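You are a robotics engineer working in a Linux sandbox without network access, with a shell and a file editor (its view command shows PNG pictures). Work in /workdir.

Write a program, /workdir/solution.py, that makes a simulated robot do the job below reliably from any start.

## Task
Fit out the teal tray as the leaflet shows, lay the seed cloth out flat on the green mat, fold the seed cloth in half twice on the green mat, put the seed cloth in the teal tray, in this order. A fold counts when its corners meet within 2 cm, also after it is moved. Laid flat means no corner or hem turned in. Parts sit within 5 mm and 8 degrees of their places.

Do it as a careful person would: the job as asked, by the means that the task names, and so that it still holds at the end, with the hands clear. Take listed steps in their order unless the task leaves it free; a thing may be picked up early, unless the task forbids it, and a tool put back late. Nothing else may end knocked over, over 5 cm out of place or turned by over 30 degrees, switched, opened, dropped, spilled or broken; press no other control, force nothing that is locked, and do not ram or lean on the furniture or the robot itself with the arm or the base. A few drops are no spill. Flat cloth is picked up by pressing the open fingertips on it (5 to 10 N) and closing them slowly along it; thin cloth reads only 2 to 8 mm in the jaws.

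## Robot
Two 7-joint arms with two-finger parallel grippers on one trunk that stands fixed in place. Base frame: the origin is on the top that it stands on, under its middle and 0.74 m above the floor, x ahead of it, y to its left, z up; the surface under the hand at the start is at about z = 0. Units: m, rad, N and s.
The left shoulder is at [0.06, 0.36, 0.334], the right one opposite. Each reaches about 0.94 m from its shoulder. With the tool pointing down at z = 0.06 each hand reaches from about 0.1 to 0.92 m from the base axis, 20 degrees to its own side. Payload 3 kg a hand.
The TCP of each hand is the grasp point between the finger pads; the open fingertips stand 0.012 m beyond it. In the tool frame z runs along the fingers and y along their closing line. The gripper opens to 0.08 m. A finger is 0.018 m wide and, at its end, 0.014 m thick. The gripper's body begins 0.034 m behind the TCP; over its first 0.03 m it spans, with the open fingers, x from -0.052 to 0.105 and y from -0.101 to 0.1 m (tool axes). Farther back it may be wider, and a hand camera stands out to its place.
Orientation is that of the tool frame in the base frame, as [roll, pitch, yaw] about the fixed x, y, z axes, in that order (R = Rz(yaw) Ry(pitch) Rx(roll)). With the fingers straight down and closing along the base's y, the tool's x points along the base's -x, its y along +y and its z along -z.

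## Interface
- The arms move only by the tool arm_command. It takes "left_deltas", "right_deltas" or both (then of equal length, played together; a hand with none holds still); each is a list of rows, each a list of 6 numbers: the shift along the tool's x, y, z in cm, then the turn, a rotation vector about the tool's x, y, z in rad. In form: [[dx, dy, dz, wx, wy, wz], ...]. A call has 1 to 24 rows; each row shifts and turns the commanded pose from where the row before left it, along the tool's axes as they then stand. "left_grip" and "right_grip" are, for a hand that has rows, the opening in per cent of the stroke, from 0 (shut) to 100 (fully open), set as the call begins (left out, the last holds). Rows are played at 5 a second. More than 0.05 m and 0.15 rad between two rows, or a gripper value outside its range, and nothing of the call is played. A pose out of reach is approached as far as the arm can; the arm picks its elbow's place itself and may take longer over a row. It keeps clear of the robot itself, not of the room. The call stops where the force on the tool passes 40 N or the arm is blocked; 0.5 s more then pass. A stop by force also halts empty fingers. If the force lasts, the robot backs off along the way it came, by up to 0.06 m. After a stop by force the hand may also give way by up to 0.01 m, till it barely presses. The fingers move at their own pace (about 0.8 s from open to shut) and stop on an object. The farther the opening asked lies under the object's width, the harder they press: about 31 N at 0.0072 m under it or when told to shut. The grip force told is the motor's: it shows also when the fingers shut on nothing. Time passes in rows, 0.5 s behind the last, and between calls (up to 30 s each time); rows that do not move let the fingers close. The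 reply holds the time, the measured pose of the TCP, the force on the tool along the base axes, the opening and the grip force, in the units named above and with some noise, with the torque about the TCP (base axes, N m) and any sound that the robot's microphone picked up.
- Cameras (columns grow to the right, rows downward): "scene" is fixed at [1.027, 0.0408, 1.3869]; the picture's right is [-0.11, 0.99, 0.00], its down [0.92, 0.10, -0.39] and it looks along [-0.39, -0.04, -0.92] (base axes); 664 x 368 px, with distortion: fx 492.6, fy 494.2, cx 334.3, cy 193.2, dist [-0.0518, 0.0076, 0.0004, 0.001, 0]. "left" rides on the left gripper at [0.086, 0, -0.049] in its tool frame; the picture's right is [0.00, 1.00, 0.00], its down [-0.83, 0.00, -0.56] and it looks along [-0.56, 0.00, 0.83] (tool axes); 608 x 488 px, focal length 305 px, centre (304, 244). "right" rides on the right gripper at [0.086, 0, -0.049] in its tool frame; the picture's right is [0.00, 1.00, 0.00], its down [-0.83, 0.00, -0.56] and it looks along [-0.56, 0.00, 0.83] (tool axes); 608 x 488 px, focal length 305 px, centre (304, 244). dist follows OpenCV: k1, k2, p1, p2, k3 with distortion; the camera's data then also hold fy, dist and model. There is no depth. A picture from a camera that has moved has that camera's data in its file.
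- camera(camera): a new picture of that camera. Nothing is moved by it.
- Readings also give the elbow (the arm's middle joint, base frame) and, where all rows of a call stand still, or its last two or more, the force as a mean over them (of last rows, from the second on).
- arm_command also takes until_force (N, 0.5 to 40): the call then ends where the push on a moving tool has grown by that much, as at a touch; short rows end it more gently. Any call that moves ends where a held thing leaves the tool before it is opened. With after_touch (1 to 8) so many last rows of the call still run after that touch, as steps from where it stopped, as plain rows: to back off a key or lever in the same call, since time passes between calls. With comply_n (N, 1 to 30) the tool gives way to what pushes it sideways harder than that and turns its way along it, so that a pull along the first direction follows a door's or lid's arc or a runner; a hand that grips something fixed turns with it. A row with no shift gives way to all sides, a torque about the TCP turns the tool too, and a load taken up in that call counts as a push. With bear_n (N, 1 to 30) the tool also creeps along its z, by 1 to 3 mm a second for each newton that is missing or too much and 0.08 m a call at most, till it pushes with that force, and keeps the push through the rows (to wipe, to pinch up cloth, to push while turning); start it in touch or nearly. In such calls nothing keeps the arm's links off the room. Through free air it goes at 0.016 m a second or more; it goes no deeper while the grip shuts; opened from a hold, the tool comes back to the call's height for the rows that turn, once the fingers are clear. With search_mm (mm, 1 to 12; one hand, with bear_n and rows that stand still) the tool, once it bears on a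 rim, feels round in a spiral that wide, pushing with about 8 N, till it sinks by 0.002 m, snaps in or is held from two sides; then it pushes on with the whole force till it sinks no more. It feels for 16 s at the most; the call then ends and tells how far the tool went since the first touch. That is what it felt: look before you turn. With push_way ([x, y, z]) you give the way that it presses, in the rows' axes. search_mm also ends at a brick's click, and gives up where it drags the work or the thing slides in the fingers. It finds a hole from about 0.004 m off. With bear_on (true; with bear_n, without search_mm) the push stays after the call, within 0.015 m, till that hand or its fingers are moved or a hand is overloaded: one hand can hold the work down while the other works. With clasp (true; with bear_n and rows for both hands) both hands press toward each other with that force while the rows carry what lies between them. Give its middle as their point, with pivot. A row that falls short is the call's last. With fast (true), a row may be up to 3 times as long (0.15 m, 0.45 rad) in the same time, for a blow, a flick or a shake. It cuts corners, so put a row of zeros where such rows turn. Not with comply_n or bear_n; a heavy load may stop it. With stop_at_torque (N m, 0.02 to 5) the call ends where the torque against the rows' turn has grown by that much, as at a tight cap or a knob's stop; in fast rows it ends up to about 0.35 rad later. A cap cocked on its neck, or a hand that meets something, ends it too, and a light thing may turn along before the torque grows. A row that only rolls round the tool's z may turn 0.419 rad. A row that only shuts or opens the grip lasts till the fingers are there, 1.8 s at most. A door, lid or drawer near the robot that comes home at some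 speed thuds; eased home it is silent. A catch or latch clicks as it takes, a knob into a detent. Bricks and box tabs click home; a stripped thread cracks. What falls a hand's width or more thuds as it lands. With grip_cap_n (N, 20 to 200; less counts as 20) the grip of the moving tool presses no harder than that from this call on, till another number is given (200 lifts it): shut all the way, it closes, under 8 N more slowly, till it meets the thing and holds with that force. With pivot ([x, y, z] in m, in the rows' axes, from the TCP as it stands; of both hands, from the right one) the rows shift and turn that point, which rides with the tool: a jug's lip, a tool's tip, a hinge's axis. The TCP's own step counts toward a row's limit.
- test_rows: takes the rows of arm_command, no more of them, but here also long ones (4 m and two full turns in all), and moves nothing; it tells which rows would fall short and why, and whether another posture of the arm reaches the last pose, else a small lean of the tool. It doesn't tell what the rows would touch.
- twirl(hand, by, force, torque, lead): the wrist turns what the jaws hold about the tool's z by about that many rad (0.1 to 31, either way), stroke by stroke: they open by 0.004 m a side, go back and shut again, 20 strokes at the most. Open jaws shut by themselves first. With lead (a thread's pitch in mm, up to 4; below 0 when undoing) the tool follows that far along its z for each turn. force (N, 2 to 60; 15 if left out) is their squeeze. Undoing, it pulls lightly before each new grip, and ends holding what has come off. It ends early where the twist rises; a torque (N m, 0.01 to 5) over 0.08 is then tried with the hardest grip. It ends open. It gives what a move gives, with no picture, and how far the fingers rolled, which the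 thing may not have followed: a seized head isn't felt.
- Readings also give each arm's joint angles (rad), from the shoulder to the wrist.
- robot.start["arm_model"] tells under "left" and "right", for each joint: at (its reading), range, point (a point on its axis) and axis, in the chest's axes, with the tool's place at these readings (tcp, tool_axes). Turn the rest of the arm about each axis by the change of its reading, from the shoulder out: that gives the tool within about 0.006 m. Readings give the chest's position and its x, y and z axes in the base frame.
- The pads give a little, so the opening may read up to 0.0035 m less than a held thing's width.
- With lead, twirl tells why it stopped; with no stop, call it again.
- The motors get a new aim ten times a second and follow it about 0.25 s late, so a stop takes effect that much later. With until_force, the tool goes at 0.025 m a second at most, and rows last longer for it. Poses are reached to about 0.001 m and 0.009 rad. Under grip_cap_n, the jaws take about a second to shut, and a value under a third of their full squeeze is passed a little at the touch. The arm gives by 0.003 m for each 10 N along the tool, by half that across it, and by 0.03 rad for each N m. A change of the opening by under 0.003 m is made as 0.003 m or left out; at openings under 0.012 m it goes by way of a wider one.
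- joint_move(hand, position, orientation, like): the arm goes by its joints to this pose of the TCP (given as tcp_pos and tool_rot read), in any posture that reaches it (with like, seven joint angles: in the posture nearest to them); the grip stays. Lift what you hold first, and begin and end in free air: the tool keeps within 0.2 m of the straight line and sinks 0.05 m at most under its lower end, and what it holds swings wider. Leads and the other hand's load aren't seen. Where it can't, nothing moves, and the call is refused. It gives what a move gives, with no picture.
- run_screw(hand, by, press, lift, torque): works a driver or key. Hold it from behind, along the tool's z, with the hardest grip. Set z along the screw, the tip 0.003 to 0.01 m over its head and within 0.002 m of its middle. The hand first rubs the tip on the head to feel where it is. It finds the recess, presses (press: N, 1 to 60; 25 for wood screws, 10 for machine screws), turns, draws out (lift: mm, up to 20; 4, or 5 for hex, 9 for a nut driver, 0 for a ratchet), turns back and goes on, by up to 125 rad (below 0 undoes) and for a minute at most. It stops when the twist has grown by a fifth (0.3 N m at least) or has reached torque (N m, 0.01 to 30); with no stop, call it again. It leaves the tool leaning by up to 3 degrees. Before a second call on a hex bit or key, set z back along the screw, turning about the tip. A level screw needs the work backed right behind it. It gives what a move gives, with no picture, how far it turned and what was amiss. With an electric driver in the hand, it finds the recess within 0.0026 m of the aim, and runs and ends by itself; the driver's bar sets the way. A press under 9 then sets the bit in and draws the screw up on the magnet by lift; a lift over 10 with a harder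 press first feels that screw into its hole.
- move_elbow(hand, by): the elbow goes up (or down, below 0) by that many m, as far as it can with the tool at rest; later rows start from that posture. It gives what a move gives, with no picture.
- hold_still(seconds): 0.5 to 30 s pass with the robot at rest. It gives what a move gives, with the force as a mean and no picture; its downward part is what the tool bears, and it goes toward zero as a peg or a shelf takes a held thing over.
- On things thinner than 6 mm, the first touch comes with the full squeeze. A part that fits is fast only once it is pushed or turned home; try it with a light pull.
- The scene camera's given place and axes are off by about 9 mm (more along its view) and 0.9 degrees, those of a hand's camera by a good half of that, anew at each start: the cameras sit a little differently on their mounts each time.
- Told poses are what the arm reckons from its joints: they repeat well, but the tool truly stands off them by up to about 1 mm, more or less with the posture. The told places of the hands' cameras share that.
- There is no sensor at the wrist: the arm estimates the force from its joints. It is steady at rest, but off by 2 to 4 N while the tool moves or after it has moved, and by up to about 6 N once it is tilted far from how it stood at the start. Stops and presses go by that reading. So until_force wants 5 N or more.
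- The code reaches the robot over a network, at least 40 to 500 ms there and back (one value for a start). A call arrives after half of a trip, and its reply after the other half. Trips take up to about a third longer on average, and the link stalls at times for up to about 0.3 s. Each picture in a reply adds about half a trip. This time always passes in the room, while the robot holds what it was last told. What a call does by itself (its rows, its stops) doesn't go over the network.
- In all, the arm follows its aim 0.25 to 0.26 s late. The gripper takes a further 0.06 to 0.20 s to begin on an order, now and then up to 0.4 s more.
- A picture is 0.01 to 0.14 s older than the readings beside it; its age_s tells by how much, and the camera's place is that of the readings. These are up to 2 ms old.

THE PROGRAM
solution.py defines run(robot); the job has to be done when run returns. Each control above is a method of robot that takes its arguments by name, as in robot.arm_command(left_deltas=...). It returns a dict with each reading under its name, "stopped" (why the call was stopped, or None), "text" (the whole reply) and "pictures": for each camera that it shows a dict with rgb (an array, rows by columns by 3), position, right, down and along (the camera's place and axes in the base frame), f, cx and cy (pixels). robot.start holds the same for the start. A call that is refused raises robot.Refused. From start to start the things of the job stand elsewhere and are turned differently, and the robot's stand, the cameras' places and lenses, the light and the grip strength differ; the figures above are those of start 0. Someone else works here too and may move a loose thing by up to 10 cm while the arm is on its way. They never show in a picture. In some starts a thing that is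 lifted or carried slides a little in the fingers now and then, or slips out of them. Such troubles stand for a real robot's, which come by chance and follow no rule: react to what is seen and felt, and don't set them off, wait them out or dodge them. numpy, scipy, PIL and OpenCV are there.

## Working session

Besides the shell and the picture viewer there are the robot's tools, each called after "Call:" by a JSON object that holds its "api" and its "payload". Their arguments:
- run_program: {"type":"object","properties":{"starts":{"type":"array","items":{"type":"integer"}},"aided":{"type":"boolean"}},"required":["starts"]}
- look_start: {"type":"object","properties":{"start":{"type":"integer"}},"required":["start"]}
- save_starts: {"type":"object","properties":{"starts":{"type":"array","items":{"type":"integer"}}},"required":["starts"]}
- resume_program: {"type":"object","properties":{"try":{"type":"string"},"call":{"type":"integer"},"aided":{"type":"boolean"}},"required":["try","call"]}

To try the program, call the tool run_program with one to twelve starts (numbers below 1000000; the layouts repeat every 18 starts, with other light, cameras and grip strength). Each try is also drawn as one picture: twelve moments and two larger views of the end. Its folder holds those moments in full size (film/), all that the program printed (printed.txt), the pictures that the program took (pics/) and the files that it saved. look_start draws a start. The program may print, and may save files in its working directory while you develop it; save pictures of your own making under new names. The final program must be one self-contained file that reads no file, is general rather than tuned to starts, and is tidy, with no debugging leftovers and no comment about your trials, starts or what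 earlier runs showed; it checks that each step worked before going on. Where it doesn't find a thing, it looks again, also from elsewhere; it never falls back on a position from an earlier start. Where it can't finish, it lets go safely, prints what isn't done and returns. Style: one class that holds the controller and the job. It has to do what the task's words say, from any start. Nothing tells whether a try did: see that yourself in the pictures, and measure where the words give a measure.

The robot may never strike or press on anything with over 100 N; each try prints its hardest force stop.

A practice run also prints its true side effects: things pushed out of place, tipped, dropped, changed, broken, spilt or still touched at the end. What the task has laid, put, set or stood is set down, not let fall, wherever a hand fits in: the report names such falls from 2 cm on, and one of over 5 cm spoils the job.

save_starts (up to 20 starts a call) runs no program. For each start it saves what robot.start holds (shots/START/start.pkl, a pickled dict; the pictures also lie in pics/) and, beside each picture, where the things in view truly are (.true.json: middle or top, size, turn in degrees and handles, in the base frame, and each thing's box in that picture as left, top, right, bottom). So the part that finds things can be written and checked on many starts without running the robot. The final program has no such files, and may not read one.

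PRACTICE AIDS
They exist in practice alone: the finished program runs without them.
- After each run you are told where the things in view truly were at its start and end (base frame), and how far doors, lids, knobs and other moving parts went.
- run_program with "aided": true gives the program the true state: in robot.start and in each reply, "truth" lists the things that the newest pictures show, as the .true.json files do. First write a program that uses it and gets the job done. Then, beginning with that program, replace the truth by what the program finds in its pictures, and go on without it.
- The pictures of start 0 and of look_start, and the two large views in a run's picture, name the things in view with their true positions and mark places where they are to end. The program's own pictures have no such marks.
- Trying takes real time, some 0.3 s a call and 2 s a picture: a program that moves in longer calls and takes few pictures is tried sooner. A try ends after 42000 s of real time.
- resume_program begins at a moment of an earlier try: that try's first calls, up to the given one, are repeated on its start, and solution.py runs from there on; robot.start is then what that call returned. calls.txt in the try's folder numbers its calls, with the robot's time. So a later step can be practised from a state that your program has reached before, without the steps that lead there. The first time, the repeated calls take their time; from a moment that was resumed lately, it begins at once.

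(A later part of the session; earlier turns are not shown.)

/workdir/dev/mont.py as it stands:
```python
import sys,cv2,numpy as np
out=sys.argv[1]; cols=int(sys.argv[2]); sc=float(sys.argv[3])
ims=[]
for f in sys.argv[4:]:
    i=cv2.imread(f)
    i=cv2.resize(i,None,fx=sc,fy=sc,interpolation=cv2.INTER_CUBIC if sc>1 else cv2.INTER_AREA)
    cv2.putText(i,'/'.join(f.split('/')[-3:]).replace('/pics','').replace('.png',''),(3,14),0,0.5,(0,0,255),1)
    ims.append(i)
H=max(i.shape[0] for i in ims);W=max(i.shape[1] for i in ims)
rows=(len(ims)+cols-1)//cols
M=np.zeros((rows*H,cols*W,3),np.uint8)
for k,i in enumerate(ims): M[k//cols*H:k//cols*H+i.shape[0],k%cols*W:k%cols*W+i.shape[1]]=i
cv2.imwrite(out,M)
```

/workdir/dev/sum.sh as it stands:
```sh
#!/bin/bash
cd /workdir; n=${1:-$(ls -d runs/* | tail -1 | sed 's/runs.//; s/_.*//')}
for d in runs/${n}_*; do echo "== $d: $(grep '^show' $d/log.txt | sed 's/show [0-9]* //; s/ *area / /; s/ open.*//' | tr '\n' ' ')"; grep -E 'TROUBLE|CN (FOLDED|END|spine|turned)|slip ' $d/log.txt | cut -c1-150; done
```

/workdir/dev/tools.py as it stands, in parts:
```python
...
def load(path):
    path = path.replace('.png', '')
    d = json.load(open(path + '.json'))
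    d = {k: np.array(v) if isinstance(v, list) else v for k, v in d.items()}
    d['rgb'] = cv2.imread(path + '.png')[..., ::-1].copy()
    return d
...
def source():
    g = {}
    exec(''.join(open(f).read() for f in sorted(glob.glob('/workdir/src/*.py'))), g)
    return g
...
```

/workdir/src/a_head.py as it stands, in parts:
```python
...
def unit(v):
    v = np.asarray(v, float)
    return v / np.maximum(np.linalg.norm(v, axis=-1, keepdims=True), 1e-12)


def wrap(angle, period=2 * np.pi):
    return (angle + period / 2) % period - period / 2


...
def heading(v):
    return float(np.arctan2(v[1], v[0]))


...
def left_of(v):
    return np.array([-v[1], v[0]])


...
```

```bash
cd /workdir; dev/sum.sh 044 | cut -c1-200; grep -h -E 'FORCE' runs/044_*/log.txt | cut -c1-900; for s in 0 2 12 13; do grep -B3 -A1 FORCE runs/044_start$s/log.txt | grep -v FORCE | cut -c1-220; done
```

```text
== runs/044_start0:  0.12  0.31  0.52  0.93  0.95  0.93  0.89 FLAT 0.99 fold 0.99 fold 0.50 stack 0.31 end 
   CN FOLDED [[430,-142,3],[425,164,11],[422,165,4],[439,-150,3]] pairs 8 12 all 315 0.017
   CN FOLDED [[439,-152,5],[577,-218,26],[561,-211,25],[443,-154,2]] pairs 5 17 all 154 0.028
   CN spine [[446,-159,10],[583,-218,29],[571,-216,31],[449,-159,8]] pairs 4 12 all 150 0.051
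   CN turned [[455,183,5],[521,29,1],[510,44,5],[452,183,1]] pairs 5 19 all 169 0.094
   CN END [[445,293,13],[507,212,37],[496,214,24],[443,284,10]] pairs 10 17 all 105 0.038
== runs/044_start1:  0.12  0.32  0.33  0.37  0.57  0.41  0.95  0.91  0.99  0.93 
  76.6 slip      l [391 170 400] F[ 1 -3  1] w2.3 g21 | r [ 390 -164  399] F[-3  2  1] w2.7 g21 |  rt178
TROUBLE the cloth would not lie flat
== runs/044_start11:  0.13  0.34  0.44  0.78 FLAT 1.00 fold 1.00 fold 0.54 stack 0.27 end 
  55.4 slip      l [392 222 401] F[0 1 1] w2.7 g20 | r [ 393 -111  400] F[0 2 0] w2.7 g20 |  rt123
   CN FOLDED [[458,202,2],[407,133,10],[436,-160,2],[397,-103,1]] pairs 69 86 all 363 0.018
   CN FOLDED [[433,-157,10],[390,0,14],[441,-166,1],[400,-105,1]] pairs 15 62 all 174 0.037
   CN spine [[423,-162,10],[395,-42,16],[433,-175,1],[397,-102,4]] pairs 19 61 all 139 0.06
   CN turned [[450,139,7],[450,232,57],[457,120,1],[444,199,1]] pairs 21 61 all 125 0.1
   CN END [[466,316,13],[490,449,10],[472,294,6],[463,355,5]] pairs 24 40 all 156 0.046
== runs/044_start12:  0.13  0.35  0.89  0.88  0.97  0.96  0.37  0.28  0.40  0.88 
 201.6 slip      l [390  20 400] F[ 0 -2 -2] w0.0 g19 | r [ 390 -210  399] F[0 1 0] w2.4 g24 | stopped in row 2 (left hand): the force on the tool cha
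 233.1 slip      l [391  72 400] F[ 0 -3 -1] w2.8 g24 | r [ 391 -259  401] F[-1  4 -1] w2.8 g24 | stopped in row 3 (right hand): the force on the tool
TROUBLE the cloth would not lie flat
== runs/044_start13:  0.13  0.31  0.36  0.36  0.36  0.40  0.85 FLAT 0.99 fold 0.99 
  47.4 slip      l [392 172 402] F[ 0 -2  0] w3.0 g39 | r [ 391 -162  400] F[1 2 1] w3.0 g39 |  rt124
TROUBLE stopped in row 13 (right hand): the force on the tool passed its limit at 94 N (the readings are from after the stop); the commanded pose is n
== runs/044_start14:  0.14  0.29  0.63  0.73  0.96  0.90  0.97  0.90  0.98  0.94 
TROUBLE the cloth would not lie flat
== runs/044_start2:  0.14  0.28  0.60  0.95  0.88  0.97  0.99  1.00  1.00  0.81 
TROUBLE the cloth would not lie flat
== runs/044_start3:  0.12  0.39 FLAT 0.99 fold 0.99 fold 0.50 stack 0.25 end 
   CN FOLDED [[379,139,11],[392,146,2],[434,-163,1],[442,-165,15]] pairs 16 17 all 315 0.017
   CN FOLDED [[449,-180,4],[455,-170,13],[438,-167,1],[441,-170,6]] pairs 7 13 all 21 0.027
   CN spine [[453,-191,5],[459,-175,13],[442,-179,1],[445,-181,6]] pairs 6 13 all 21 0.045
   CN turned [[443,88,5],[454,100,11],[438,102,1],[440,98,5]] pairs 6 10 all 19 0.087
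   CN END [[479,256,13],[488,272,18],[477,259,5],[478,259,11]] pairs 4 6 all 21 0.038
== runs/044_start4:  0.12  0.33  0.63  0.90  0.86  0.97  0.93  0.88  0.93  0.90 
TROUBLE the cloth would not lie flat
== runs/044_start5:  0.15  0.30  0.91 FLAT 1.01 fold 1.01 fold 0.52 stack 0.27 end 
   CN FOLDED [[425,-253,11],[441,-257,3],[435,55,9],[423,53,3]] pairs 14 18 all 312 0.016
   CN FOLDED [[425,-257,11],[441,-260,3],[452,-280,4],[433,-260,7]] pairs 9 9 all 36 0.034
   CN spine [[422,-259,11],[437,-265,3],[445,-283,6],[429,-263,8]] pairs 9 10 all 34 0.044
   CN turned [[419,-3,11],[432,-10,3],[436,-19,5],[425,3,8]] pairs 9 10 all 25 0.089
   CN END [[438,172,16],[451,171,7],[454,166,9],[446,188,16]] pairs 6 16 all 24 0.043
== runs/044_start7:  0.12  0.27  0.65 FLAT 0.99 fold 0.99 fold 0.52 stack 0.26 end 
   CN FOLDED [[432,-258,1],[434,-264,2],[412,44,5],[429,50,1]] pairs 6 18 all 314 0.017
   CN FOLDED [[433,-263,1],[435,-268,1],[439,-278,12],[454,-267,20]] pairs 5 15 all 29 0.036
   CN spine [[432,-278,1],[434,-283,1],[438,-294,12],[453,-276,18]] pairs 5 16 all 27 0.044
   CN turned [[431,0,1],[432,-6,1],[434,-11,11],[450,4,14]] pairs 6 11 all 24 0.088
   CN END [[439,167,6],[440,168,7],[440,167,15],[455,184,21]] pairs 2 8 all 28 0.037
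== runs/044_start9:  0.15  0.35  0.94  0.97  0.95  0.96  0.96  0.95  0.95  0.95 
TROUBLE the cloth would not lie flat
FORCE {'step': 0.0112, 'rest': 2, 'opening': 0.0, 'bear_n': 8} time: 162.9 | left_tcp_pos: [0.3729, 0.0953, 0.0144] | left_tool_rot: [3.142, 0.003, -0.011] | left_force: [-0.2, 0.6, 1.5] | left_mean force: [-0.88, 1.89, 7.13] | left_torque: [-0.06, -0.03, -0.01] | left_gripper_width: 0.0027 | left_grasp_force: 23.5 | left_joint angles: [0.644, 0.394, 0.035, 2.635, -0.098, 0.115, -2.379] | left_elbow: [0.216, 0.2388, 0.594] | right_tcp_pos: [0.3842, -0.1505, 0.0138] | right_tool_rot: [-3.14, 0.003, -1.627] | right_force: [-0.6, 0.5, 1.2] | right_mean force: [-3.49, -2.03, 10.01] | right_torque: [0.02, -0.21, 0.02] | right_gripper_width: 0.0027 | right_grasp_force: 31.2 | right_joint angles: [0.515, 0.372, 0.028, 2.709, -0.126, 0.059, -0.85] | right_elbow: [0.2259, -0.2641, 0.5989] | left joints allow a turn about the tool's z of: [2.094, -5.411] | right joints allow a turn about the tool'
FORCE {'step': 0.0112, 'rest': 2, 'opening': 0.0, 'bear_n': 8} time: 196.8 | left_tcp_pos: [0.3787, -0.0108, 0.0178] | left_tool_rot: [3.133, -0.012, -0.309] | left_force: [0.7, -1.2, 3.1] | left_mean force: [1.13, -4.38, 7.62] | left_torque: [-0.2, 0.13, 0.01] | left_gripper_width: 0.004 | left_grasp_force: 7.3 | left_joint angles: [0.693, 0.496, 0.127, 2.393, -0.243, 0.25, -2.41] | left_elbow: [0.2239, 0.2099, 0.5732] | right_tcp_pos: [0.3947, -0.2345, 0.0141] | right_tool_rot: [-3.131, 0.005, -1.563] | right_force: [-1.2, 3.1, 1.3] | right_mean force: [-3.82, 4.09, 9.39] | right_torque: [-0.13, -0.11, 0.01] | right_gripper_width: 0.0024 | right_grasp_force: 23.4 | right_joint angles: [0.34, 0.342, 0.003, 2.796, -0.056, -0.009, -1.18] | right_elbow: [0.233, -0.298, 0.6041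] | left joints allow a turn about the tool's z of: [1.92, -5.411] | right joints allow a turn about the tool's z of
FORCE {'step': 0.012, 'rest': 1} time: 229.2 | left_tcp_pos: [0.4787, 0.0597, 0.0368] | left_tool_rot: [3.138, 0.002, 1.548] | left_force: [0.2, 0.1, 1.0] | left_torque: [-0.04, -0.01, -0.06] | left_gripper_width: 0.0023 | left_grasp_force: 39.1 | left_joint angles: [0.466, 0.483, 0.131, 2.314, -0.18, 0.349, -0.843] | left_elbow: [0.2509, 0.2519, 0.5759] | right_tcp_pos: [0.4748, -0.2127, 0.0424] | right_tool_rot: [-3.129, 0.005, -1.59] | right_force: [1.3, -0.6, 4.3] | right_torque: [0.11, 0.36, -0.01] | right_gripper_width: 0.002 | right_grasp_force: 38.9 | right_joint angles: [0.108, 0.351, 0.18, 2.569, -0.272, 0.222, -1.012] | right_elbow: [0.2418, -0.3261, 0.6031] | left joints allow a turn about the tool's z of: [3.491, -3.84] | right joints allow a turn about the tool's z of: [4.189, -3.316] | chest position: [0.0002, 0.0, 0.3339] | chest axes: [[1.0, 0.0, -0.0001], [0.0, 1.0, 0.0
FORCE {'step': 0.0112, 'rest': 2, 'opening': 0.0, 'bear_n': 8} time: 306.8 | left_tcp_pos: [0.3833, 0.2016, 0.0153] | left_tool_rot: [3.129, 0.002, 0.081] | left_force: [1.0, -2.0, 1.6] | left_torque: [0.13, 0.21, -0.06] | left_gripper_width: 0.044 | left_grasp_force: 0.1 | left_joint angles: [0.473, 0.34, 0.026, 2.784, 0.215, 0.012, -2.777] | left_elbow: [0.2219, 0.2749, 0.6042] | right_tcp_pos: [0.396, -0.0852, 0.0142] | right_tool_rot: [-3.135, 0.002, 0.004] | right_force: [0.1, -1.9, 1.2] | right_torque: [0.07, 0.09, 0.01] | right_gripper_width: 0.0162 | right_grasp_force: 0.1 | right_joint angles: [0.49, 0.433, 0.129, 2.555, -0.297, 0.161, -2.243] | right_elbow: [0.237, -0.253, 0.587] | left joints allow a turn about the tool's z of: [1.92, -5.585] | right joints allow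 a turn about the tool's z of: [5.411, -2.094] | chest position: [-0.0002, 0.0001, 0.3341] | chest axes: [[1.0, 0.00
FORCE {'rest': 5, 'bear_n': 8} time: 323.7 | left_tcp_pos: [0.3797, 0.199, 0.0148] | left_tool_rot: [3.135, 0.002, 0.112] | left_force: [-0.3, -1.9, 1.8] | left_mean force: [-0.41, -0.37, 4.76] | left_torque: [0.16, 0.24, 0.1] | left_gripper_width: 0.0437 | left_grasp_force: 0.1 | left_joint angles: [0.489, 0.339, 0.016, 2.789, 0.171, 0.01, -2.698] | left_elbow: [0.2208, 0.2729, 0.6049] | right_tcp_pos: [0.3913, -0.0863, 0.0138] | right_tool_rot: [-3.141, -0.003, -3.082] | right_force: [-2.0, 0.2, 2.4] | right_mean force: [-1.91, -0.37, 1.72] | right_torque: [-0.07, -0.04, 0.01] | right_gripper_width: 0.044 | right_grasp_force: 0.6 | right_joint angles: [0.41, 0.436, 0.187, 2.555, -0.449, 0.176, 0.965] | right_elbow: [0.2438, -0.263, 0.586] | left joints allow a turn about the tool's z of: [1.92, -5.585] | right joints allow a turn about the tool's z of: [2.269, -5.061] | chest position:
FORCE {'step': 0.0112, 'rest': 2, 'opening': 0.0, 'bear_n': 8} time: 325.8 | left_tcp_pos: [0.3831, 0.1766, 0.014] | left_tool_rot: [3.129, -0.001, 0.114] | left_force: [1.6, -2.2, 0.2] | left_mean force: [-0.55, -0.32, 7.86] | left_torque: [0.1, 0.31, 0.05] | left_gripper_width: 0.0025 | left_grasp_force: 32.9 | left_joint angles: [0.543, 0.356, 0.009, 2.752, 0.175, 0.024, -2.649] | left_elbow: [0.22, 0.2621, 0.601] | right_tcp_pos: [0.3903, -0.0623, 0.0145] | right_tool_rot: [3.136, -0.002, -3.082] | right_force: [-1.7, -1.2, 1.6] | right_mean force: [-2.08, -0.34, 7.97] | right_torque: [0.09, -0.09, -0.06] | right_gripper_width: 0.002 | right_grasp_force: 33.1 | right_joint angles: [0.445, 0.454, 0.201, 2.513, -0.431, 0.199, 0.991] | right_elbow: [0.244, -0.2541, 0.583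] | left joints allow a turn about the tool's z of: [1.92, -5.585] | right joints allow a turn about the tool's z of: 
   corners [[351, -169, 1], [364, 127, 13], [661, 142, 1], [617, -107, 1]] sides [273. 297. 298. 253.] 0.93 0.022
show 6  area 0.93 open 0.93
 161.0 pressed   l [373 118  14] F[1 0 2] w44.0 g0 | r [ 362 -150   14] F[-1 -1  4] w43.4 g0 |  rt395
 162.9 pinch     l [373  95  14] F[-1  2  7] w2.7 g24 | r [ 384 -150   14] F[-3 -2 10] w2.7 g31 | stopped in row 4 (right hand): the force on the tool passed its limit at 57 N (the readings are from after the rt403
   corners [[673, -101, 1], [374, -87, 17], [365, 213, 7], [675, 211, 1]] sides [312. 300. 300. 310.] 0.99 0.017
show 8  area 1.00 open 0.99
 306.0 pressed   l [384 202  14] F[ 0 -1  4] w44.0 g0 | r [396 -85  14] F[-1 -1  4] w44.0 g0 |  rt809
 306.8 pinch     l [383 202  15] F[ 1 -2  2] w44.0 g0 | r [396 -85  14] F[ 0 -2  1] w16.2 g0 | stopped in row 1 (left hand): the force on the tool passed its limit at 57 N (the readings are from after the  rt812
--
   shape [314. 306. 299. 310.] blunt 141 dent 1 bulge 11
   corners [[672, -103, 1], [372, -88, 19], [361, 211, 6], [674, 210, 1]] sides [313. 301. 299. 313.] 0.99 0.019
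show 9  area 1.00 open 0.99
 323.7 pressed   l [380 199  15] F[0 0 5] w43.7 g0 | r [391 -86  14] F[-2  0  2] w44.0 g1 | stopped in row 6 (left hand): the force on the tool passed its limit at 55 N (the readings are from after the  rt837
 325.8 pinch     l [383 177  14] F[-1  0  8] w2.5 g33 | r [390 -62  14] F[-2  0  8] w2.0 g33 | stopped in row 4 (left hand): the force on the tool passed its limit at 54 N (the readings are from after the  rt846
   corners [[363, -257, 14], [406, 8, 3], [670, 51, 12], [676, -249, 1]] sides [313. 269. 268. 300.] 0.93 0.016
show 6  area 0.96 open 0.93
 194.9 pressed   l [378  -6  14] F[-1  0  5] w46.0 g0 | r [ 372 -238   14] F[-1  0  3] w43.6 g0 |  rt539
 196.8 pinch     l [379 -11  18] F[ 1 -4  8] w4.0 g7 | r [ 395 -234   14] F[-4  4  9] w2.4 g23 | stopped in row 4 (right hand): the force on the tool passed its limit at 54 N (the readings are from after the rt547
   CN pinched [[622,163,14],[638,-141,30],[363,-168,1],[350,137,14]] pairs 273 278 all 420 0.03
   far [435. -76.] -0.024 0.162 near [752.   5.] 0.0
   CN over [[512,160,79],[511,-146,95],[433,-156,1],[437,149,14]] pairs 100 123 all 335 0.095
 229.2 SHORT left [ 0.472  0.059  0.017 -1.595  0.     0.   ] off 21 [ 0.47  0.48  0.13  2.31 -0.18  0.35 -0.84] [0.2509, 0.2519, 0.5759] stopped in row 13 (right hand): the force on the tool passed its limit at 94 N (th
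```

```bash
cd /workdir; python3 dev/mont.py v/a.png 6 0.62 runs/044_start1/show_0[5-9].png runs/044_start1/show_10.png runs/044_start2/show_0[5-9].png runs/044_start2/show_10.png runs/044_start4/show_0[5-9].png runs/044_start4/show_10.png runs/044_start9/show_0[5-9].png runs/044_start9/show_10.png runs/044_start14/show_0[5-9].png runs/044_start14/show_10.png
```

```text
(no output)
```

View /workdir/v/a.png

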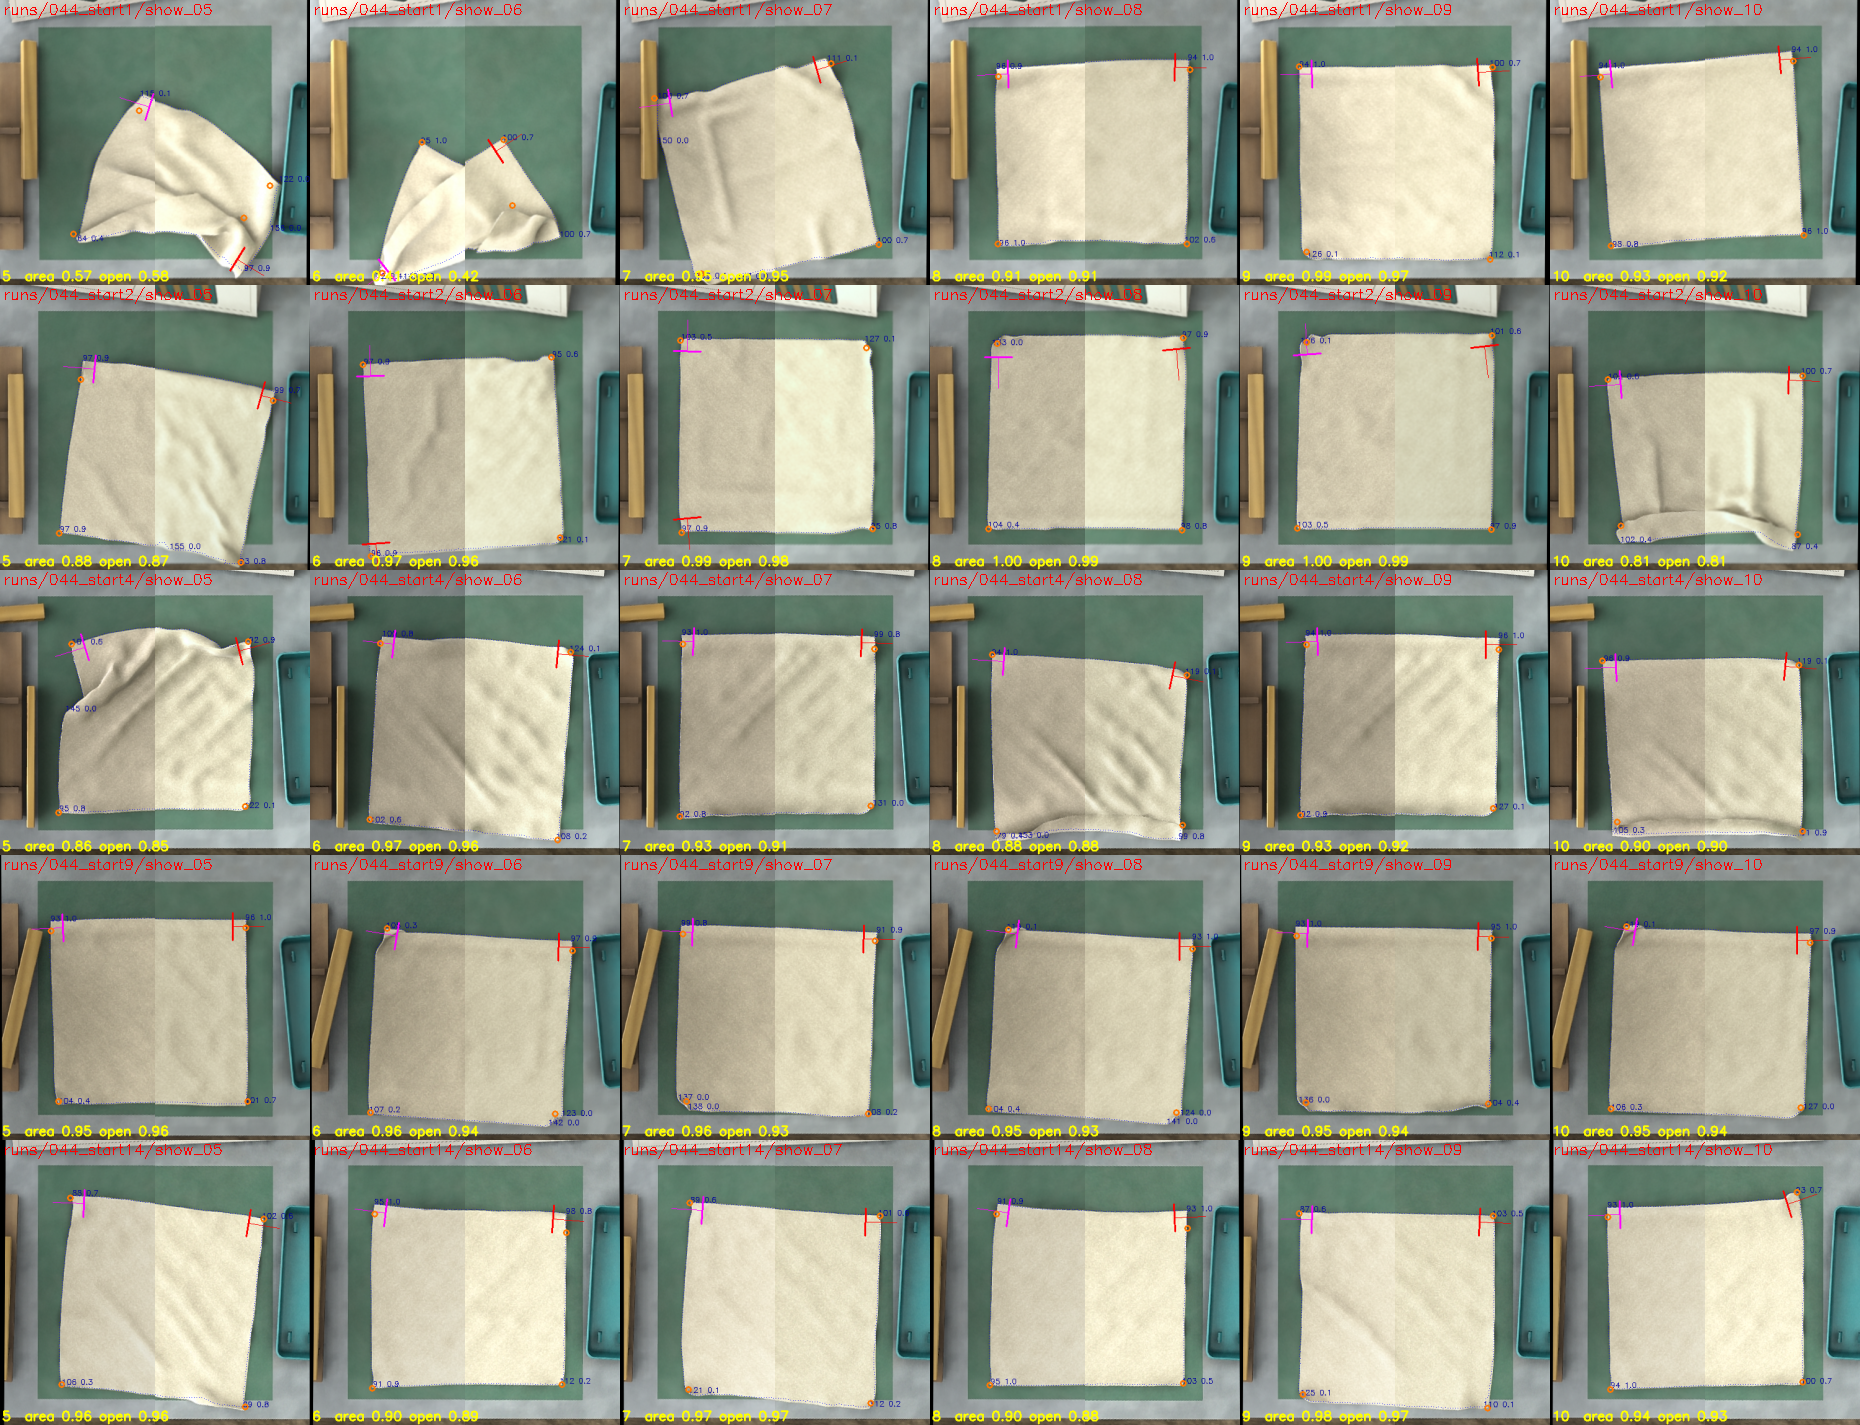

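```bash
cd /workdir; for s in 3 5 7 0; do echo == $s; grep -A40 FLAT runs/044_start$s/log.txt | grep -E 'CN|far|corners' | cut -c1-150 | head -16; done; python3 dev/mont.py v/a.png 5 0.75 $(for s in 3 5 7 0 11; do ls runs/044_start$s/show_*.png | tail -4 | head -3; done | awk '{a[NR]=$0} END{for(j=1;j<=3;j++) for(i=0;i<5;i++) print a[i*3+j]}')
```

```text
== 3
   corners [[675, 164, 1], [367, 153, 3], [370, -160, 1], [682, -148, 1]] sides [312. 308. 313. 312.] 0.99 0.008
   CN pinched [[638,163,11],[367,153,3],[371,-160,1],[646,-150,15]] pairs 271 276 all 419 0.028
   far [433.  -1.] -0.006 0.309 near [749.   6.] 0.0
   CN over [[516,161,77],[435,155,3],[431,-156,1],[515,-152,78]] pairs 110 114 all 337 0.092
   CN laid [[469,152,6],[423,154,2],[430,-156,4],[465,-159,5]] pairs 35 46 all 316 0.021
   CN open [[489,152,6],[423,154,2],[431,-156,4],[471,-161,18]] pairs 43 66 all 319 0.02
   CN swept [[379,139,11],[392,146,2],[434,-163,1],[442,-165,15]] pairs 16 17 all 315 0.017
   CN FOLDED [[379,139,11],[392,146,2],[434,-163,1],[442,-165,15]] pairs 16 17 all 315 0.017
   corners [[379, 139, 11], [392, 146, 2], [434, -163, 1], [442, -165, 15]] sides [310.  17. 312.  16.] 0.51 0.017
   CN pinched [[393,119,49],[410,133,8],[434,-163,1],[442,-165,15]] pairs 16 47 all 300 0.049
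   far [ 513. -154.] 1.673 0.16 near [454. 151.] 1.734
   CN over [[431,-111,108],[441,-68,69],[434,-163,1],[442,-165,15]] pairs 16 59 all 119 0.108
   CN laid [[454,-156,38],[456,-107,7],[437,-161,1],[443,-163,13]] pairs 14 28 all 58 0.041
   CN open [[451,-175,5],[457,-145,34],[436,-162,1],[440,-164,7]] pairs 7 16 all 43 0.034
   CN swept [[449,-180,4],[455,-170,13],[438,-167,1],[441,-170,6]] pairs 7 13 all 21 0.027
   CN FOLDED [[449,-180,4],[455,-170,13],[438,-167,1],[441,-170,6]] pairs 7 13 all 21 0.027
== 5
   corners [[370, -254, 12], [673, -251, 12], [676, 62, 7], [366, 55, 4]] sides [309. 303. 313. 310.] 0.99 0.014
   CN pinched [[370,-254,12],[640,-249,28],[641,61,24],[367,55,4]] pairs 271 275 all 416 0.028
   far [ 419. -101.] -0.002 0.3 near [749. -95.] 0.0
   CN over [[427,-255,13],[511,-248,92],[512,61,90],[422,54,4]] pairs 116 125 all 336 0.093
   CN laid [[426,-253,14],[453,-254,19],[453,55,18],[424,54,1]] pairs 27 34 all 310 0.021
   CN open [[433,-257,11],[447,-258,3],[435,56,9],[423,53,3]] pairs 14 16 all 314 0.017
   CN swept [[425,-253,11],[441,-257,3],[435,55,9],[423,53,3]] pairs 14 18 all 312 0.016
   CN FOLDED [[425,-253,11],[441,-257,3],[435,55,9],[423,53,3]] pairs 14 18 all 312 0.016
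   corners [[425, -253, 11], [441, -257, 3], [435, 55, 9], [423, 53, 3]] sides [306.  18. 312.  14.] 0.52 0.016
   CN pinched [[426,-250,11],[442,-253,3],[448,42,22],[448,51,1]] pairs 18 23 all 304 0.038
   far [ 512. -257.] 1.533 0.175 near [499.  54.] 1.611
   CN over [[426,-250,11],[442,-253,3],[456,-161,89],[476,-143,85]] pairs 18 27 all 141 0.113
   CN laid [[426,-250,11],[442,-253,3],[463,-199,27],[471,-185,24]] pairs 16 18 all 80 0.058
   CN open [[425,-249,11],[441,-253,3],[453,-273,6],[436,-254,12]] pairs 10 12 all 37 0.035
   CN swept [[425,-257,11],[441,-260,3],[452,-280,4],[433,-260,7]] pairs 9 9 all 36 0.034
   CN FOLDED [[425,-257,11],[441,-260,3],[452,-280,4],[433,-260,7]] pairs 9 9 all 36 0.034
== 7
   corners [[380, -251, 6], [677, -256, 11], [693, 59, 1], [387, 61, 1]] sides [312. 297. 316. 306.] 0.98 0.012
   CN pinched [[379,-248,5],[645,-245,36],[660,55,10],[392,62,1]] pairs 268 268 all 413 0.036
   far [ 434. -102.] -0.02 0.307 near [747. -96.] 0.0
   CN over [[434,-256,7],[515,-242,99],[515,59,75],[437,53,1]] pairs 108 123 all 332 0.099
   CN laid [[431,-256,7],[466,-249,29],[472,52,5],[427,49,1]] pairs 42 45 all 311 0.029
   CN open [[431,-257,6],[453,-247,36],[487,41,5],[427,47,1]] pairs 39 60 all 304 0.036
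   CN swept [[432,-258,1],[434,-264,2],[412,44,5],[429,50,1]] pairs 6 18 all 314 0.017
   CN FOLDED [[432,-258,1],[434,-264,2],[412,44,5],[429,50,1]] pairs 6 18 all 314 0.017
   corners [[432, -258, 1], [434, -264, 2], [412, 44, 5], [429, 50, 1]] sides [308.   6. 309.  18.] 0.51 0.017
   CN pinched [[432,-260,1],[435,-265,2],[429,22,48],[453,36,8]] pairs 6 49 all 302 0.048
   far [ 512. -265.] 1.58 0.155 near [490.  48.] 1.668
   CN over [[432,-260,1],[435,-265,2],[449,-183,112],[474,-164,84]] pairs 6 42 all 138 0.112
   CN laid [[434,-260,1],[437,-265,3],[448,-218,41],[469,-206,14]] pairs 6 36 all 68 0.043
   CN open [[433,-260,1],[435,-265,1],[440,-276,13],[460,-256,30]] pairs 5 17 all 40 0.035
   CN swept [[433,-263,1],[435,-268,1],[439,-278,12],[454,-267,20]] pairs 5 15 all 29 0.036
   CN FOLDED [[433,-263,1],[435,-268,1],[439,-278,12],[454,-267,20]] pairs 5 15 all 29 0.036
== 0
   corners [[689, -148, 7], [690, 160, 3], [386, 167, 10], [381, -141, 18]] sides [308. 308. 304. 308.] 0.98 0.018
   CN pinched [[654,-145,28],[654,146,24],[393,169,10],[387,-139,18]] pairs 262 267 all 409 0.034
   far [429.  10.] -0.007 0.293 near [748.   5.] 0.0
   CN over [[513,-144,94],[512,147,90],[434,162,9],[439,-146,19]] pairs 105 113 all 327 0.1
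   CN laid [[464,-139,21],[465,151,18],[430,166,5],[437,-149,8]] pairs 32 40 all 315 0.028
   CN open [[433,-140,10],[444,154,15],[428,163,7],[438,-149,7]] pairs 11 20 all 312 0.017
   CN swept [[430,-142,3],[425,164,11],[422,165,4],[439,-150,3]] pairs 8 12 all 315 0.017
   CN FOLDED [[430,-142,3],[425,164,11],[422,165,4],[439,-150,3]] pairs 8 12 all 315 0.017
   corners [[430, -142, 3], [425, 164, 11], [422, 165, 4], [439, -150, 3]] sides [ 12. 306.   8. 315.] 0.51 0.017
   CN pinched [[426,-133,1],[452,164,32],[453,157,23],[436,-144,3]] pairs 11 15 all 310 0.036
   far [ 599. -136.] 3.071 0.012 near [498. 166.] 1.62
   CN over [[426,-134,1],[465,-34,91],[456,-48,87],[436,-144,3]] pairs 14 17 all 144 0.098
   CN laid [[434,-144,4],[538,-183,33],[542,-188,22],[438,-146,2]] pairs 5 13 all 118 0.033
   CN open [[434,-144,5],[540,-193,38],[530,-191,4],[438,-146,2]] pairs 5 35 all 121 0.04
   CN swept [[439,-152,5],[577,-218,26],[561,-211,25],[443,-154,2]] pairs 5 17 all 154 0.028
   CN FOLDED [[439,-152,5],[577,-218,26],[561,-211,25],[443,-154,2]] pairs 5 17 all 154 0.028
```

View /workdir/v/a.png

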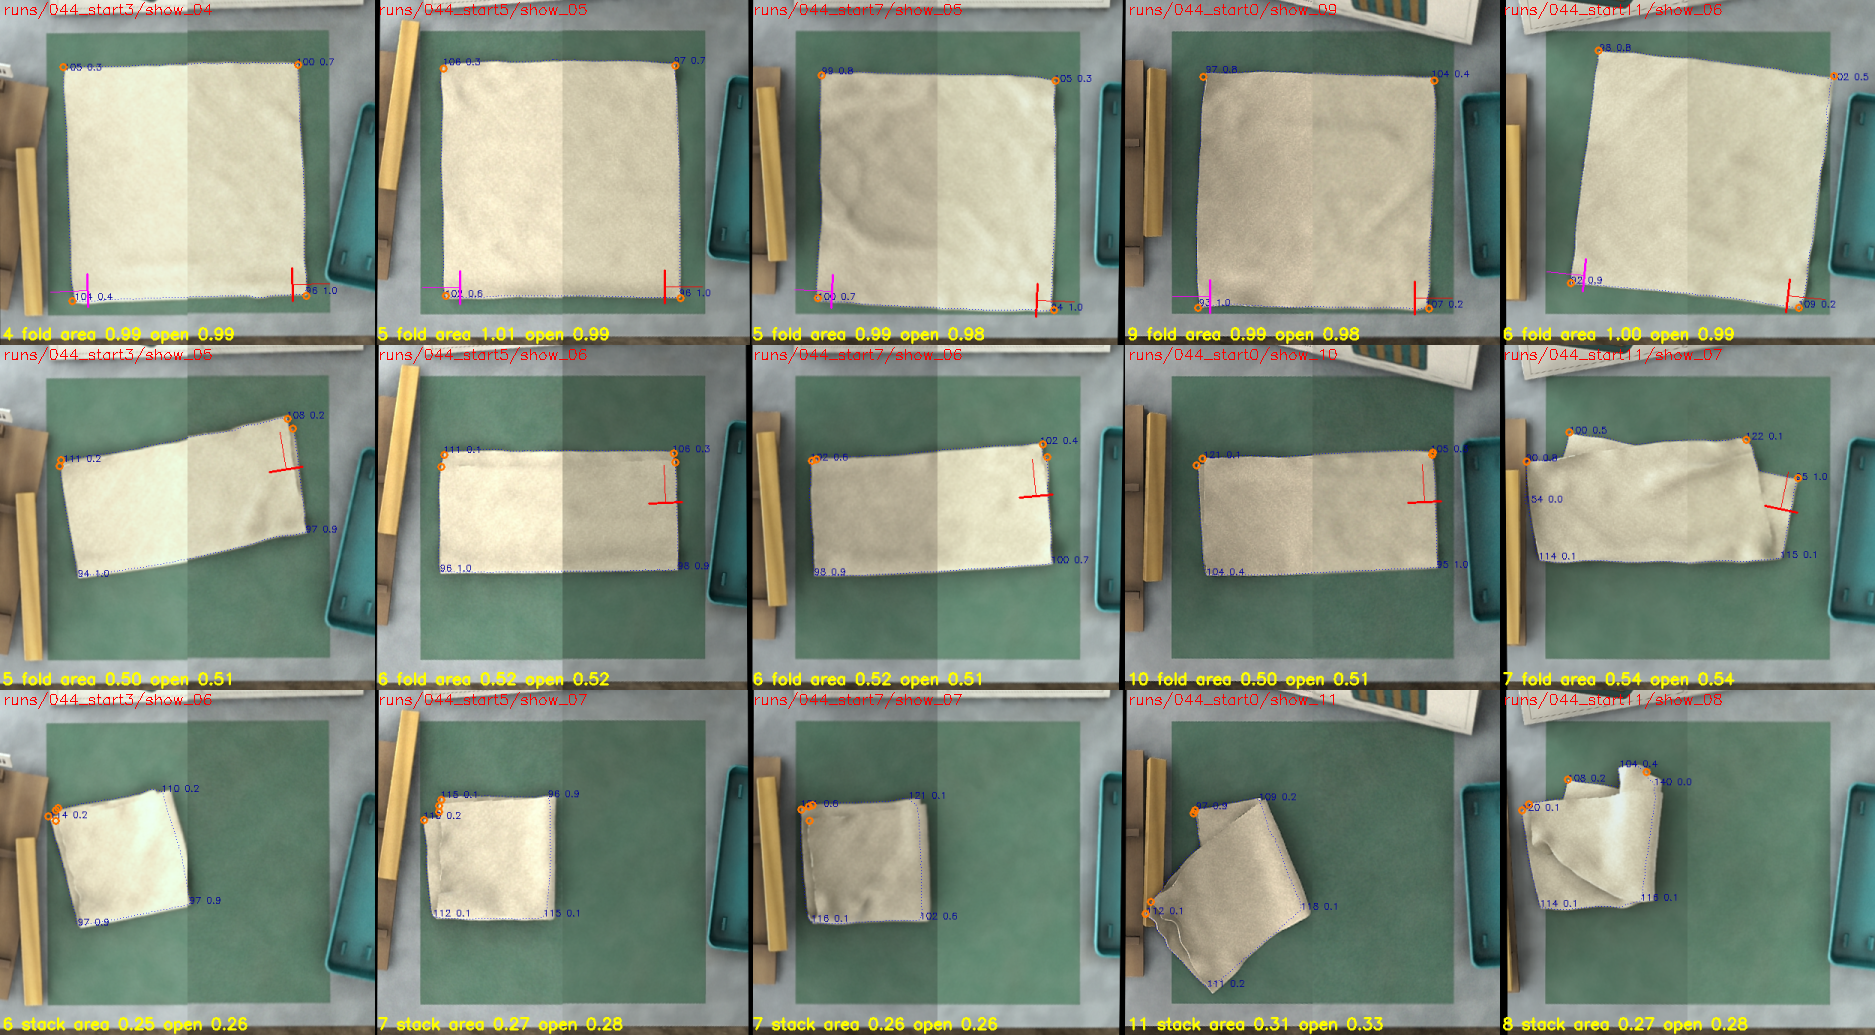

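```bash
cd /workdir; cat > dev/t_pass.py <<'E'
import sys; sys.path.insert(0,'/workdir/dev')
from tools import *
g=source(); globals().update({k:v for k,v in g.items() if not k.startswith('__')})
for run in sorted(glob.glob('/workdir/runs/%s_*'%sys.argv[1])):
    S=[pickle.load(open(f,'rb')) for f in sorted(glob.glob(run+'/show_*.pkl'))]
    for k,(a,b) in enumerate(zip(S,S[1:])):
        if len(a['poses'])!=2 or not a['truth'] or not b['truth'] or b['edge'] is None: continue
        if b['truth'][0]['lies_open']<0.75: continue
        c0=np.array(a['truth'][0]['own_corners']); c1=np.array(b['truth'][0]['own_corners'])
        L,R=a['poses']['left'],a['poses']['right']
        line=unit(L[:2]-R[:2]); fwd=-left_of(line)
        flip=(a['edge'].mean(0)-L[:2])@fwd>0
        idx=[np.linalg.norm(c0[:,:2]-p[:2],axis=1).argmin() for p in (L,R)]
        dist=[np.linalg.norm(c0[i,:2]-p[:2]) for i,p in zip(idx,(L,R))]
        ang=[abs(np.degrees(wrap(p[3]-heading(line),np.pi))) for p in (L,R)]
        o=[np.argmax(c1[:,:2]@w) for w in ([1,1],[1,-1],[-1,1],[-1,-1])]
        d=lambda i,j:np.linalg.norm(c1[o[i]]-c1[o[j]])*1000
        print(run[-7:].strip('_'),k+1,'FLIP' if flip else 'same','open %.2f->%.2f'%(a['truth'][0]['lies_open'],b['truth'][0]['lies_open']),'dist %2.0f %2.0f'%(dist[0]*1000,dist[1]*1000),'ang %2.0f %2.0f'%tuple(ang),
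          '| front %.0f rear %.0f left %.0f right %.0f'%(d(0,1),d(2,3),d(0,2),d(1,3)),'| x FL %.0f FR %.0f RL %.0f RR %.0f'%tuple(c1[o,0]*1000),'z',(c1[o,2]*1000).astype(int))
E
python3 dev/t_pass.py 044
```

```text
start0 3 FLIP open 0.53->0.93 dist 23 25 ang  7  1 | front 301 rear 311 left 306 right 243 | x FL 686 FR 684 RL 381 RR 442 z [11  1  1  1]
start0 4 same open 0.93->0.95 dist 27 12 ang  0  3 | front 244 rear 307 left 284 right 272 | x FL 651 FR 622 RL 367 RR 360 z [ 1  1 12  1]
start0 5 FLIP open 0.95->0.93 dist 21 23 ang 63  1 | front 253 rear 297 left 298 right 273 | x FL 661 FR 617 RL 364 RR 351 z [ 1  1 13  1]
start0 6 FLIP open 0.93->0.89 dist 12 23 ang 88  1 | front 290 rear 303 left 256 right 262 | x FL 671 FR 628 RL 421 RR 370 z [18 22 15 22]
start0 7 same open 0.89->0.98 dist  8 21 ang  5  7 | front 308 rear 308 left 304 right 308 | x FL 690 FR 689 RL 386 RR 381 z [ 3  7 10 18]
start1 6 FLIP open 0.42->0.95 dist 23  9 ang 14  9 | front 290 rear 291 left 303 right 293 | x FL 674 FR 721 RL 382 RR 438 z [ 1 17 23  1]
start1 7 FLIP open 0.95->0.91 dist 25 27 ang  3  5 | front 305 rear 309 left 281 right 270 | x FL 673 FR 673 RL 392 RR 403 z [ 1 10  1 10]
start1 8 FLIP open 0.91->0.97 dist 25 16 ang  4  0 | front 297 rear 312 left 310 right 300 | x FL 698 FR 686 RL 388 RR 387 z [ 1 20 10  1]
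start1 9 FLIP open 0.97->0.92 dist 25 24 ang  3  1 | front 312 rear 312 left 282 right 273 | x FL 659 FR 676 RL 378 RR 404 z [ 1 11  1  6]
start11 3 FLIP open 0.45->0.79 dist 26 18 ang  7 19 | front 281 rear 228 left 110 right 309 | x FL 616 FR 691 RL 516 RR 403 z [ 2  2 30  2]
start11 4 FLIP open 0.79->0.99 dist 24 24 ang 10  7 | front 306 rear 316 left 313 right 312 | x FL 691 FR 658 RL 382 RR 348 z [2 8 1 1]
start12 2 FLIP open 0.37->0.88 dist 24 25 ang  3  7 | front 311 rear 305 left 252 right 242 | x FL 672 FR 674 RL 420 RR 432 z [ 4 13  1  2]
start12 3 FLIP open 0.88->0.85 dist 17 26 ang 88  8 | front 290 rear 317 left 203 right 274 | x FL 702 FR 707 RL 504 RR 435 z [ 3 16  1  1]
start12 4 FLIP open 0.85->0.95 dist 24 21 ang  2  3 | front 311 rear 300 left 310 right 244 | x FL 703 FR 692 RL 393 RR 450 z [ 7 13  7  3]
start12 5 same open 0.95->0.93 dist 20 24 ang  1  4 | front 300 rear 269 left 268 right 313 | x FL 670 FR 676 RL 406 RR 363 z [12  1  3 14]
start12 9 FLIP open 0.41->0.86 dist 19 24 ang 20  6 | front 294 rear 268 left 309 right 257 | x FL 676 FR 691 RL 368 RR 435 z [ 1 10 12  1]
start13 6 same open 0.42->0.86 dist 40 23 ang 20  0 | front 234 rear 314 left 237 right 304 | x FL 628 FR 705 RL 414 RR 401 z [ 4 12  7  3]
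start13 7 FLIP open 0.86->0.99 dist 28 20 ang  7  1 | front 309 rear 306 left 309 right 309 | x FL 656 FR 671 RL 348 RR 363 z [ 5 10 14  1]
start14 3 FLIP open 0.63->0.76 dist 32 22 ang  6  5 | front 294 rear 0 left 420 right 306 | x FL 758 FR 670 RL 380 RR 380 z [-15   8   6   6]
start14 4 FLIP open 0.76->0.96 dist 23 21 ang  4  9 | front 298 rear 314 left 305 right 301 | x FL 710 FR 674 RL 407 RR 373 z [13 10  6 10]
start14 5 FLIP open 0.96->0.89 dist 26 24 ang  3  5 | front 306 rear 310 left 245 right 281 | x FL 674 FR 680 RL 429 RR 399 z [1 1 4 1]
start14 6 FLIP open 0.89->0.97 dist 31 17 ang  3  5 | front 295 rear 308 left 303 right 301 | x FL 704 FR 682 RL 402 RR 381 z [17 18  5  7]
start14 7 FLIP open 0.97->0.88 dist 26 23 ang  3  1 | front 312 rear 309 left 250 right 276 | x FL 672 FR 675 RL 422 RR 399 z [9 1 3 3]
start14 8 FLIP open 0.88->0.97 dist 27 19 ang  5  7 | front 299 rear 313 left 310 right 292 | x FL 712 FR 690 RL 402 RR 398 z [ 1 19  1  7]
start14 9 FLIP open 0.97->0.93 dist 24 23 ang  2  1 | front 310 rear 308 left 306 right 278 | x FL 670 FR 682 RL 364 RR 404 z [10  1  1  3]
start2 3 FLIP open 0.61->0.94 dist 21 43 ang  9 11 | front 301 rear 297 left 311 right 303 | x FL 678 FR 697 RL 368 RR 395 z [ 1 13  1  6]
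start2 4 FLIP open 0.94->0.87 dist 22 21 ang 78  4 | front 297 rear 312 left 267 right 250 | x FL 727 FR 680 RL 466 RR 432 z [17  1  1  5]
start2 5 FLIP open 0.87->0.96 dist 21 28 ang  6  4 | front 307 rear 304 left 292 right 309 | x FL 687 FR 717 RL 396 RR 408 z [15  7  1  1]
start2 6 same open 0.96->0.98 dist 22 22 ang  2  0 | front 308 rear 301 left 292 right 310 | x FL 673 FR 679 RL 381 RR 369 z [ 7  1 17  1]
start2 7 same open 0.98->0.99 dist 24 21 ang  5  2 | front 312 rear 300 left 310 right 300 | x FL 675 FR 673 RL 365 RR 374 z [ 1  1  7 17]
start2 8 FLIP open 0.99->0.99 dist 21 22 ang 88 88 | front 313 rear 299 left 313 right 301 | x FL 674 FR 672 RL 361 RR 372 z [ 1  1  6 19]
start2 9 FLIP open 0.99->0.81 dist 22 20 ang 86 89 | front 286 rear 314 left 256 right 237 | x FL 682 FR 668 RL 426 RR 432 z [ 2 16 12  5]
start3 2 same open 0.42->0.99 dist 27 27 ang  5  5 | front 312 rear 313 left 308 right 312 | x FL 675 FR 682 RL 367 RR 370 z [1 1 3 1]
start4 3 FLIP open 0.64->0.89 dist 23 34 ang  7  1 | front 301 rear 294 left 235 right 280 | x FL 661 FR 672 RL 426 RR 392 z [10  1  1  1]
start4 4 FLIP open 0.89->0.85 dist 27 25 ang  8 23 | front 301 rear 285 left 266 right 273 | x FL 661 FR 671 RL 395 RR 399 z [10  1  1  1]
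start4 5 FLIP open 0.85->0.96 dist 21 23 ang 17 18 | front 305 rear 307 left 304 right 285 | x FL 715 FR 682 RL 412 RR 398 z [ 4 12  1  1]
start4 6 FLIP open 0.96->0.91 dist 21 22 ang  2  3 | front 309 rear 309 left 253 right 278 | x FL 660 FR 677 RL 407 RR 399 z [15 10  1  1]
start4 7 FLIP open 0.91->0.88 dist 23 18 ang  1  1 | front 301 rear 316 left 242 right 286 | x FL 691 FR 701 RL 449 RR 416 z [ 6 21  1  1]
start4 8 FLIP open 0.88->0.92 dist 23 21 ang  7  2 | front 311 rear 310 left 257 right 275 | x FL 664 FR 675 RL 408 RR 400 z [15 10  1  1]
start4 9 FLIP open 0.92->0.90 dist 22 18 ang  1  3 | front 300 rear 317 left 268 right 261 | x FL 701 FR 686 RL 433 RR 426 z [ 2 13  1  1]
start5 2 same open 0.33->0.90 dist 24 22 ang  8 13 | front 274 rear 314 left 310 right 289 | x FL 686 FR 689 RL 376 RR 401 z [ 2 14  1  1]
start5 3 FLIP open 0.90->0.99 dist 24 22 ang  3  3 | front 313 rear 309 left 310 right 303 | x FL 676 FR 673 RL 366 RR 370 z [ 7 12  4 12]
start7 3 FLIP open 0.64->0.98 dist 30 23 ang 11  2 | front 316 rear 312 left 306 right 297 | x FL 693 FR 677 RL 387 RR 380 z [ 1 11  1  6]
start9 2 same open 0.38->0.93 dist 27 22 ang 24 15 | front 274 rear 276 left 234 right 291 | x FL 672 FR 669 RL 459 RR 395 z [ 1  2 30  1]
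start9 3 FLIP open 0.93->0.96 dist 24 21 ang  3  8 | front 300 rear 283 left 300 right 299 | x FL 646 FR 678 RL 346 RR 379 z [17  6  1  2]
start9 4 FLIP open 0.96->0.96 dist 24 22 ang  5  7 | front 305 rear 314 left 280 right 276 | x FL 677 FR 677 RL 397 RR 402 z [12 15  6  1]
start9 5 FLIP open 0.96->0.94 dist 21 20 ang  0  2 | front 298 rear 301 left 265 right 298 | x FL 697 FR 695 RL 434 RR 398 z [12  6  1  1]
start9 6 FLIP open 0.94->0.93 dist 23 20 ang  2  6 | front 294 rear 310 left 279 right 271 | x FL 697 FR 677 RL 418 RR 407 z [ 8 18  8  1]
start9 7 FLIP open 0.93->0.93 dist 18 16 ang  1  1 | front 303 rear 299 left 266 right 291 | x FL 695 FR 689 RL 431 RR 400 z [17 11  1  1]
start9 8 FLIP open 0.93->0.94 dist 21 16 ang  4  2 | front 294 rear 314 left 267 right 270 | x FL 681 FR 679 RL 414 RR 410 z [16 19  8  1]
start9 9 FLIP open 0.94->0.94 dist 22 18 ang  1  1 | front 306 rear 297 left 267 right 295 | x FL 687 FR 689 RL 421 RR 395 z [19  8  1  1]
```

```bash
cd /workdir; grep -n -E 'camera' runs/044_start5/calls.txt | tail -32 | cut -c1-60 | tr '\n' ';'; ls runs/044_start5/pics | grep png | tail -32 | tr '\n' ' '
```

```text
9:9 8.9 s camera;11:11 11.9 s camera;12:12 12.0 s camera;24:24 33.9 s camera;25:25 34.0 s camera;46:46 71.1 s camera;47:47 71.2 s camera;68:68 104.2 s camera;69:69 104.2 s camera;75:75 111.9 s camera;78:78 117.8 s camera;79:79 117.8 s camera;81:81 120.8 s camera;84:84 123.0 s camera;85:85 123.1 s camera;86:86 123.2 s camera;93:93 130.9 s camera;96:96 133.9 s camera;97:97 133.9 s camera;103:103 143.0 s camera;105:105 147.0 s camera;107:107 149.3 s camera;110:110 152.6 s camera;111:111 152.7 s camera;118:118 160.2 s camera;121:121 165.1 s camera;122:122 165.2 s camera;127:127 173.4 s camera;133:133 182.9 s camera;135:135 186.9 s camera;137:137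 190.6 s camera;141:141 196.6 s camera;010_right.png 013_left.png 014_right.png 029_left.png 030_right.png 057_left.png 058_right.png 085_left.png 086_right.png 093_left.png 097_left.png 098_right.png 100_left.png 103_left.png 104_left.png 105_right.png 113_left.png 117_left.png 118_right.png 125_left.png 127_left.png 130_left.png 133_left.png 134_left.png 142_left.png 145_left.png 146_right.png 152_left.png 159_left.png 161_left.png 164_left.png 168_left.png 
```

```bash
cd /workdir; p=runs/044_start5/pics; python3 dev/mont.py v/a.png 3 1.0 $p/097_left.png $p/100_left.png $p/104_left.png $p/113_left.png $p/117_left.png $p/118_right.png
```

```text
(no output)
```

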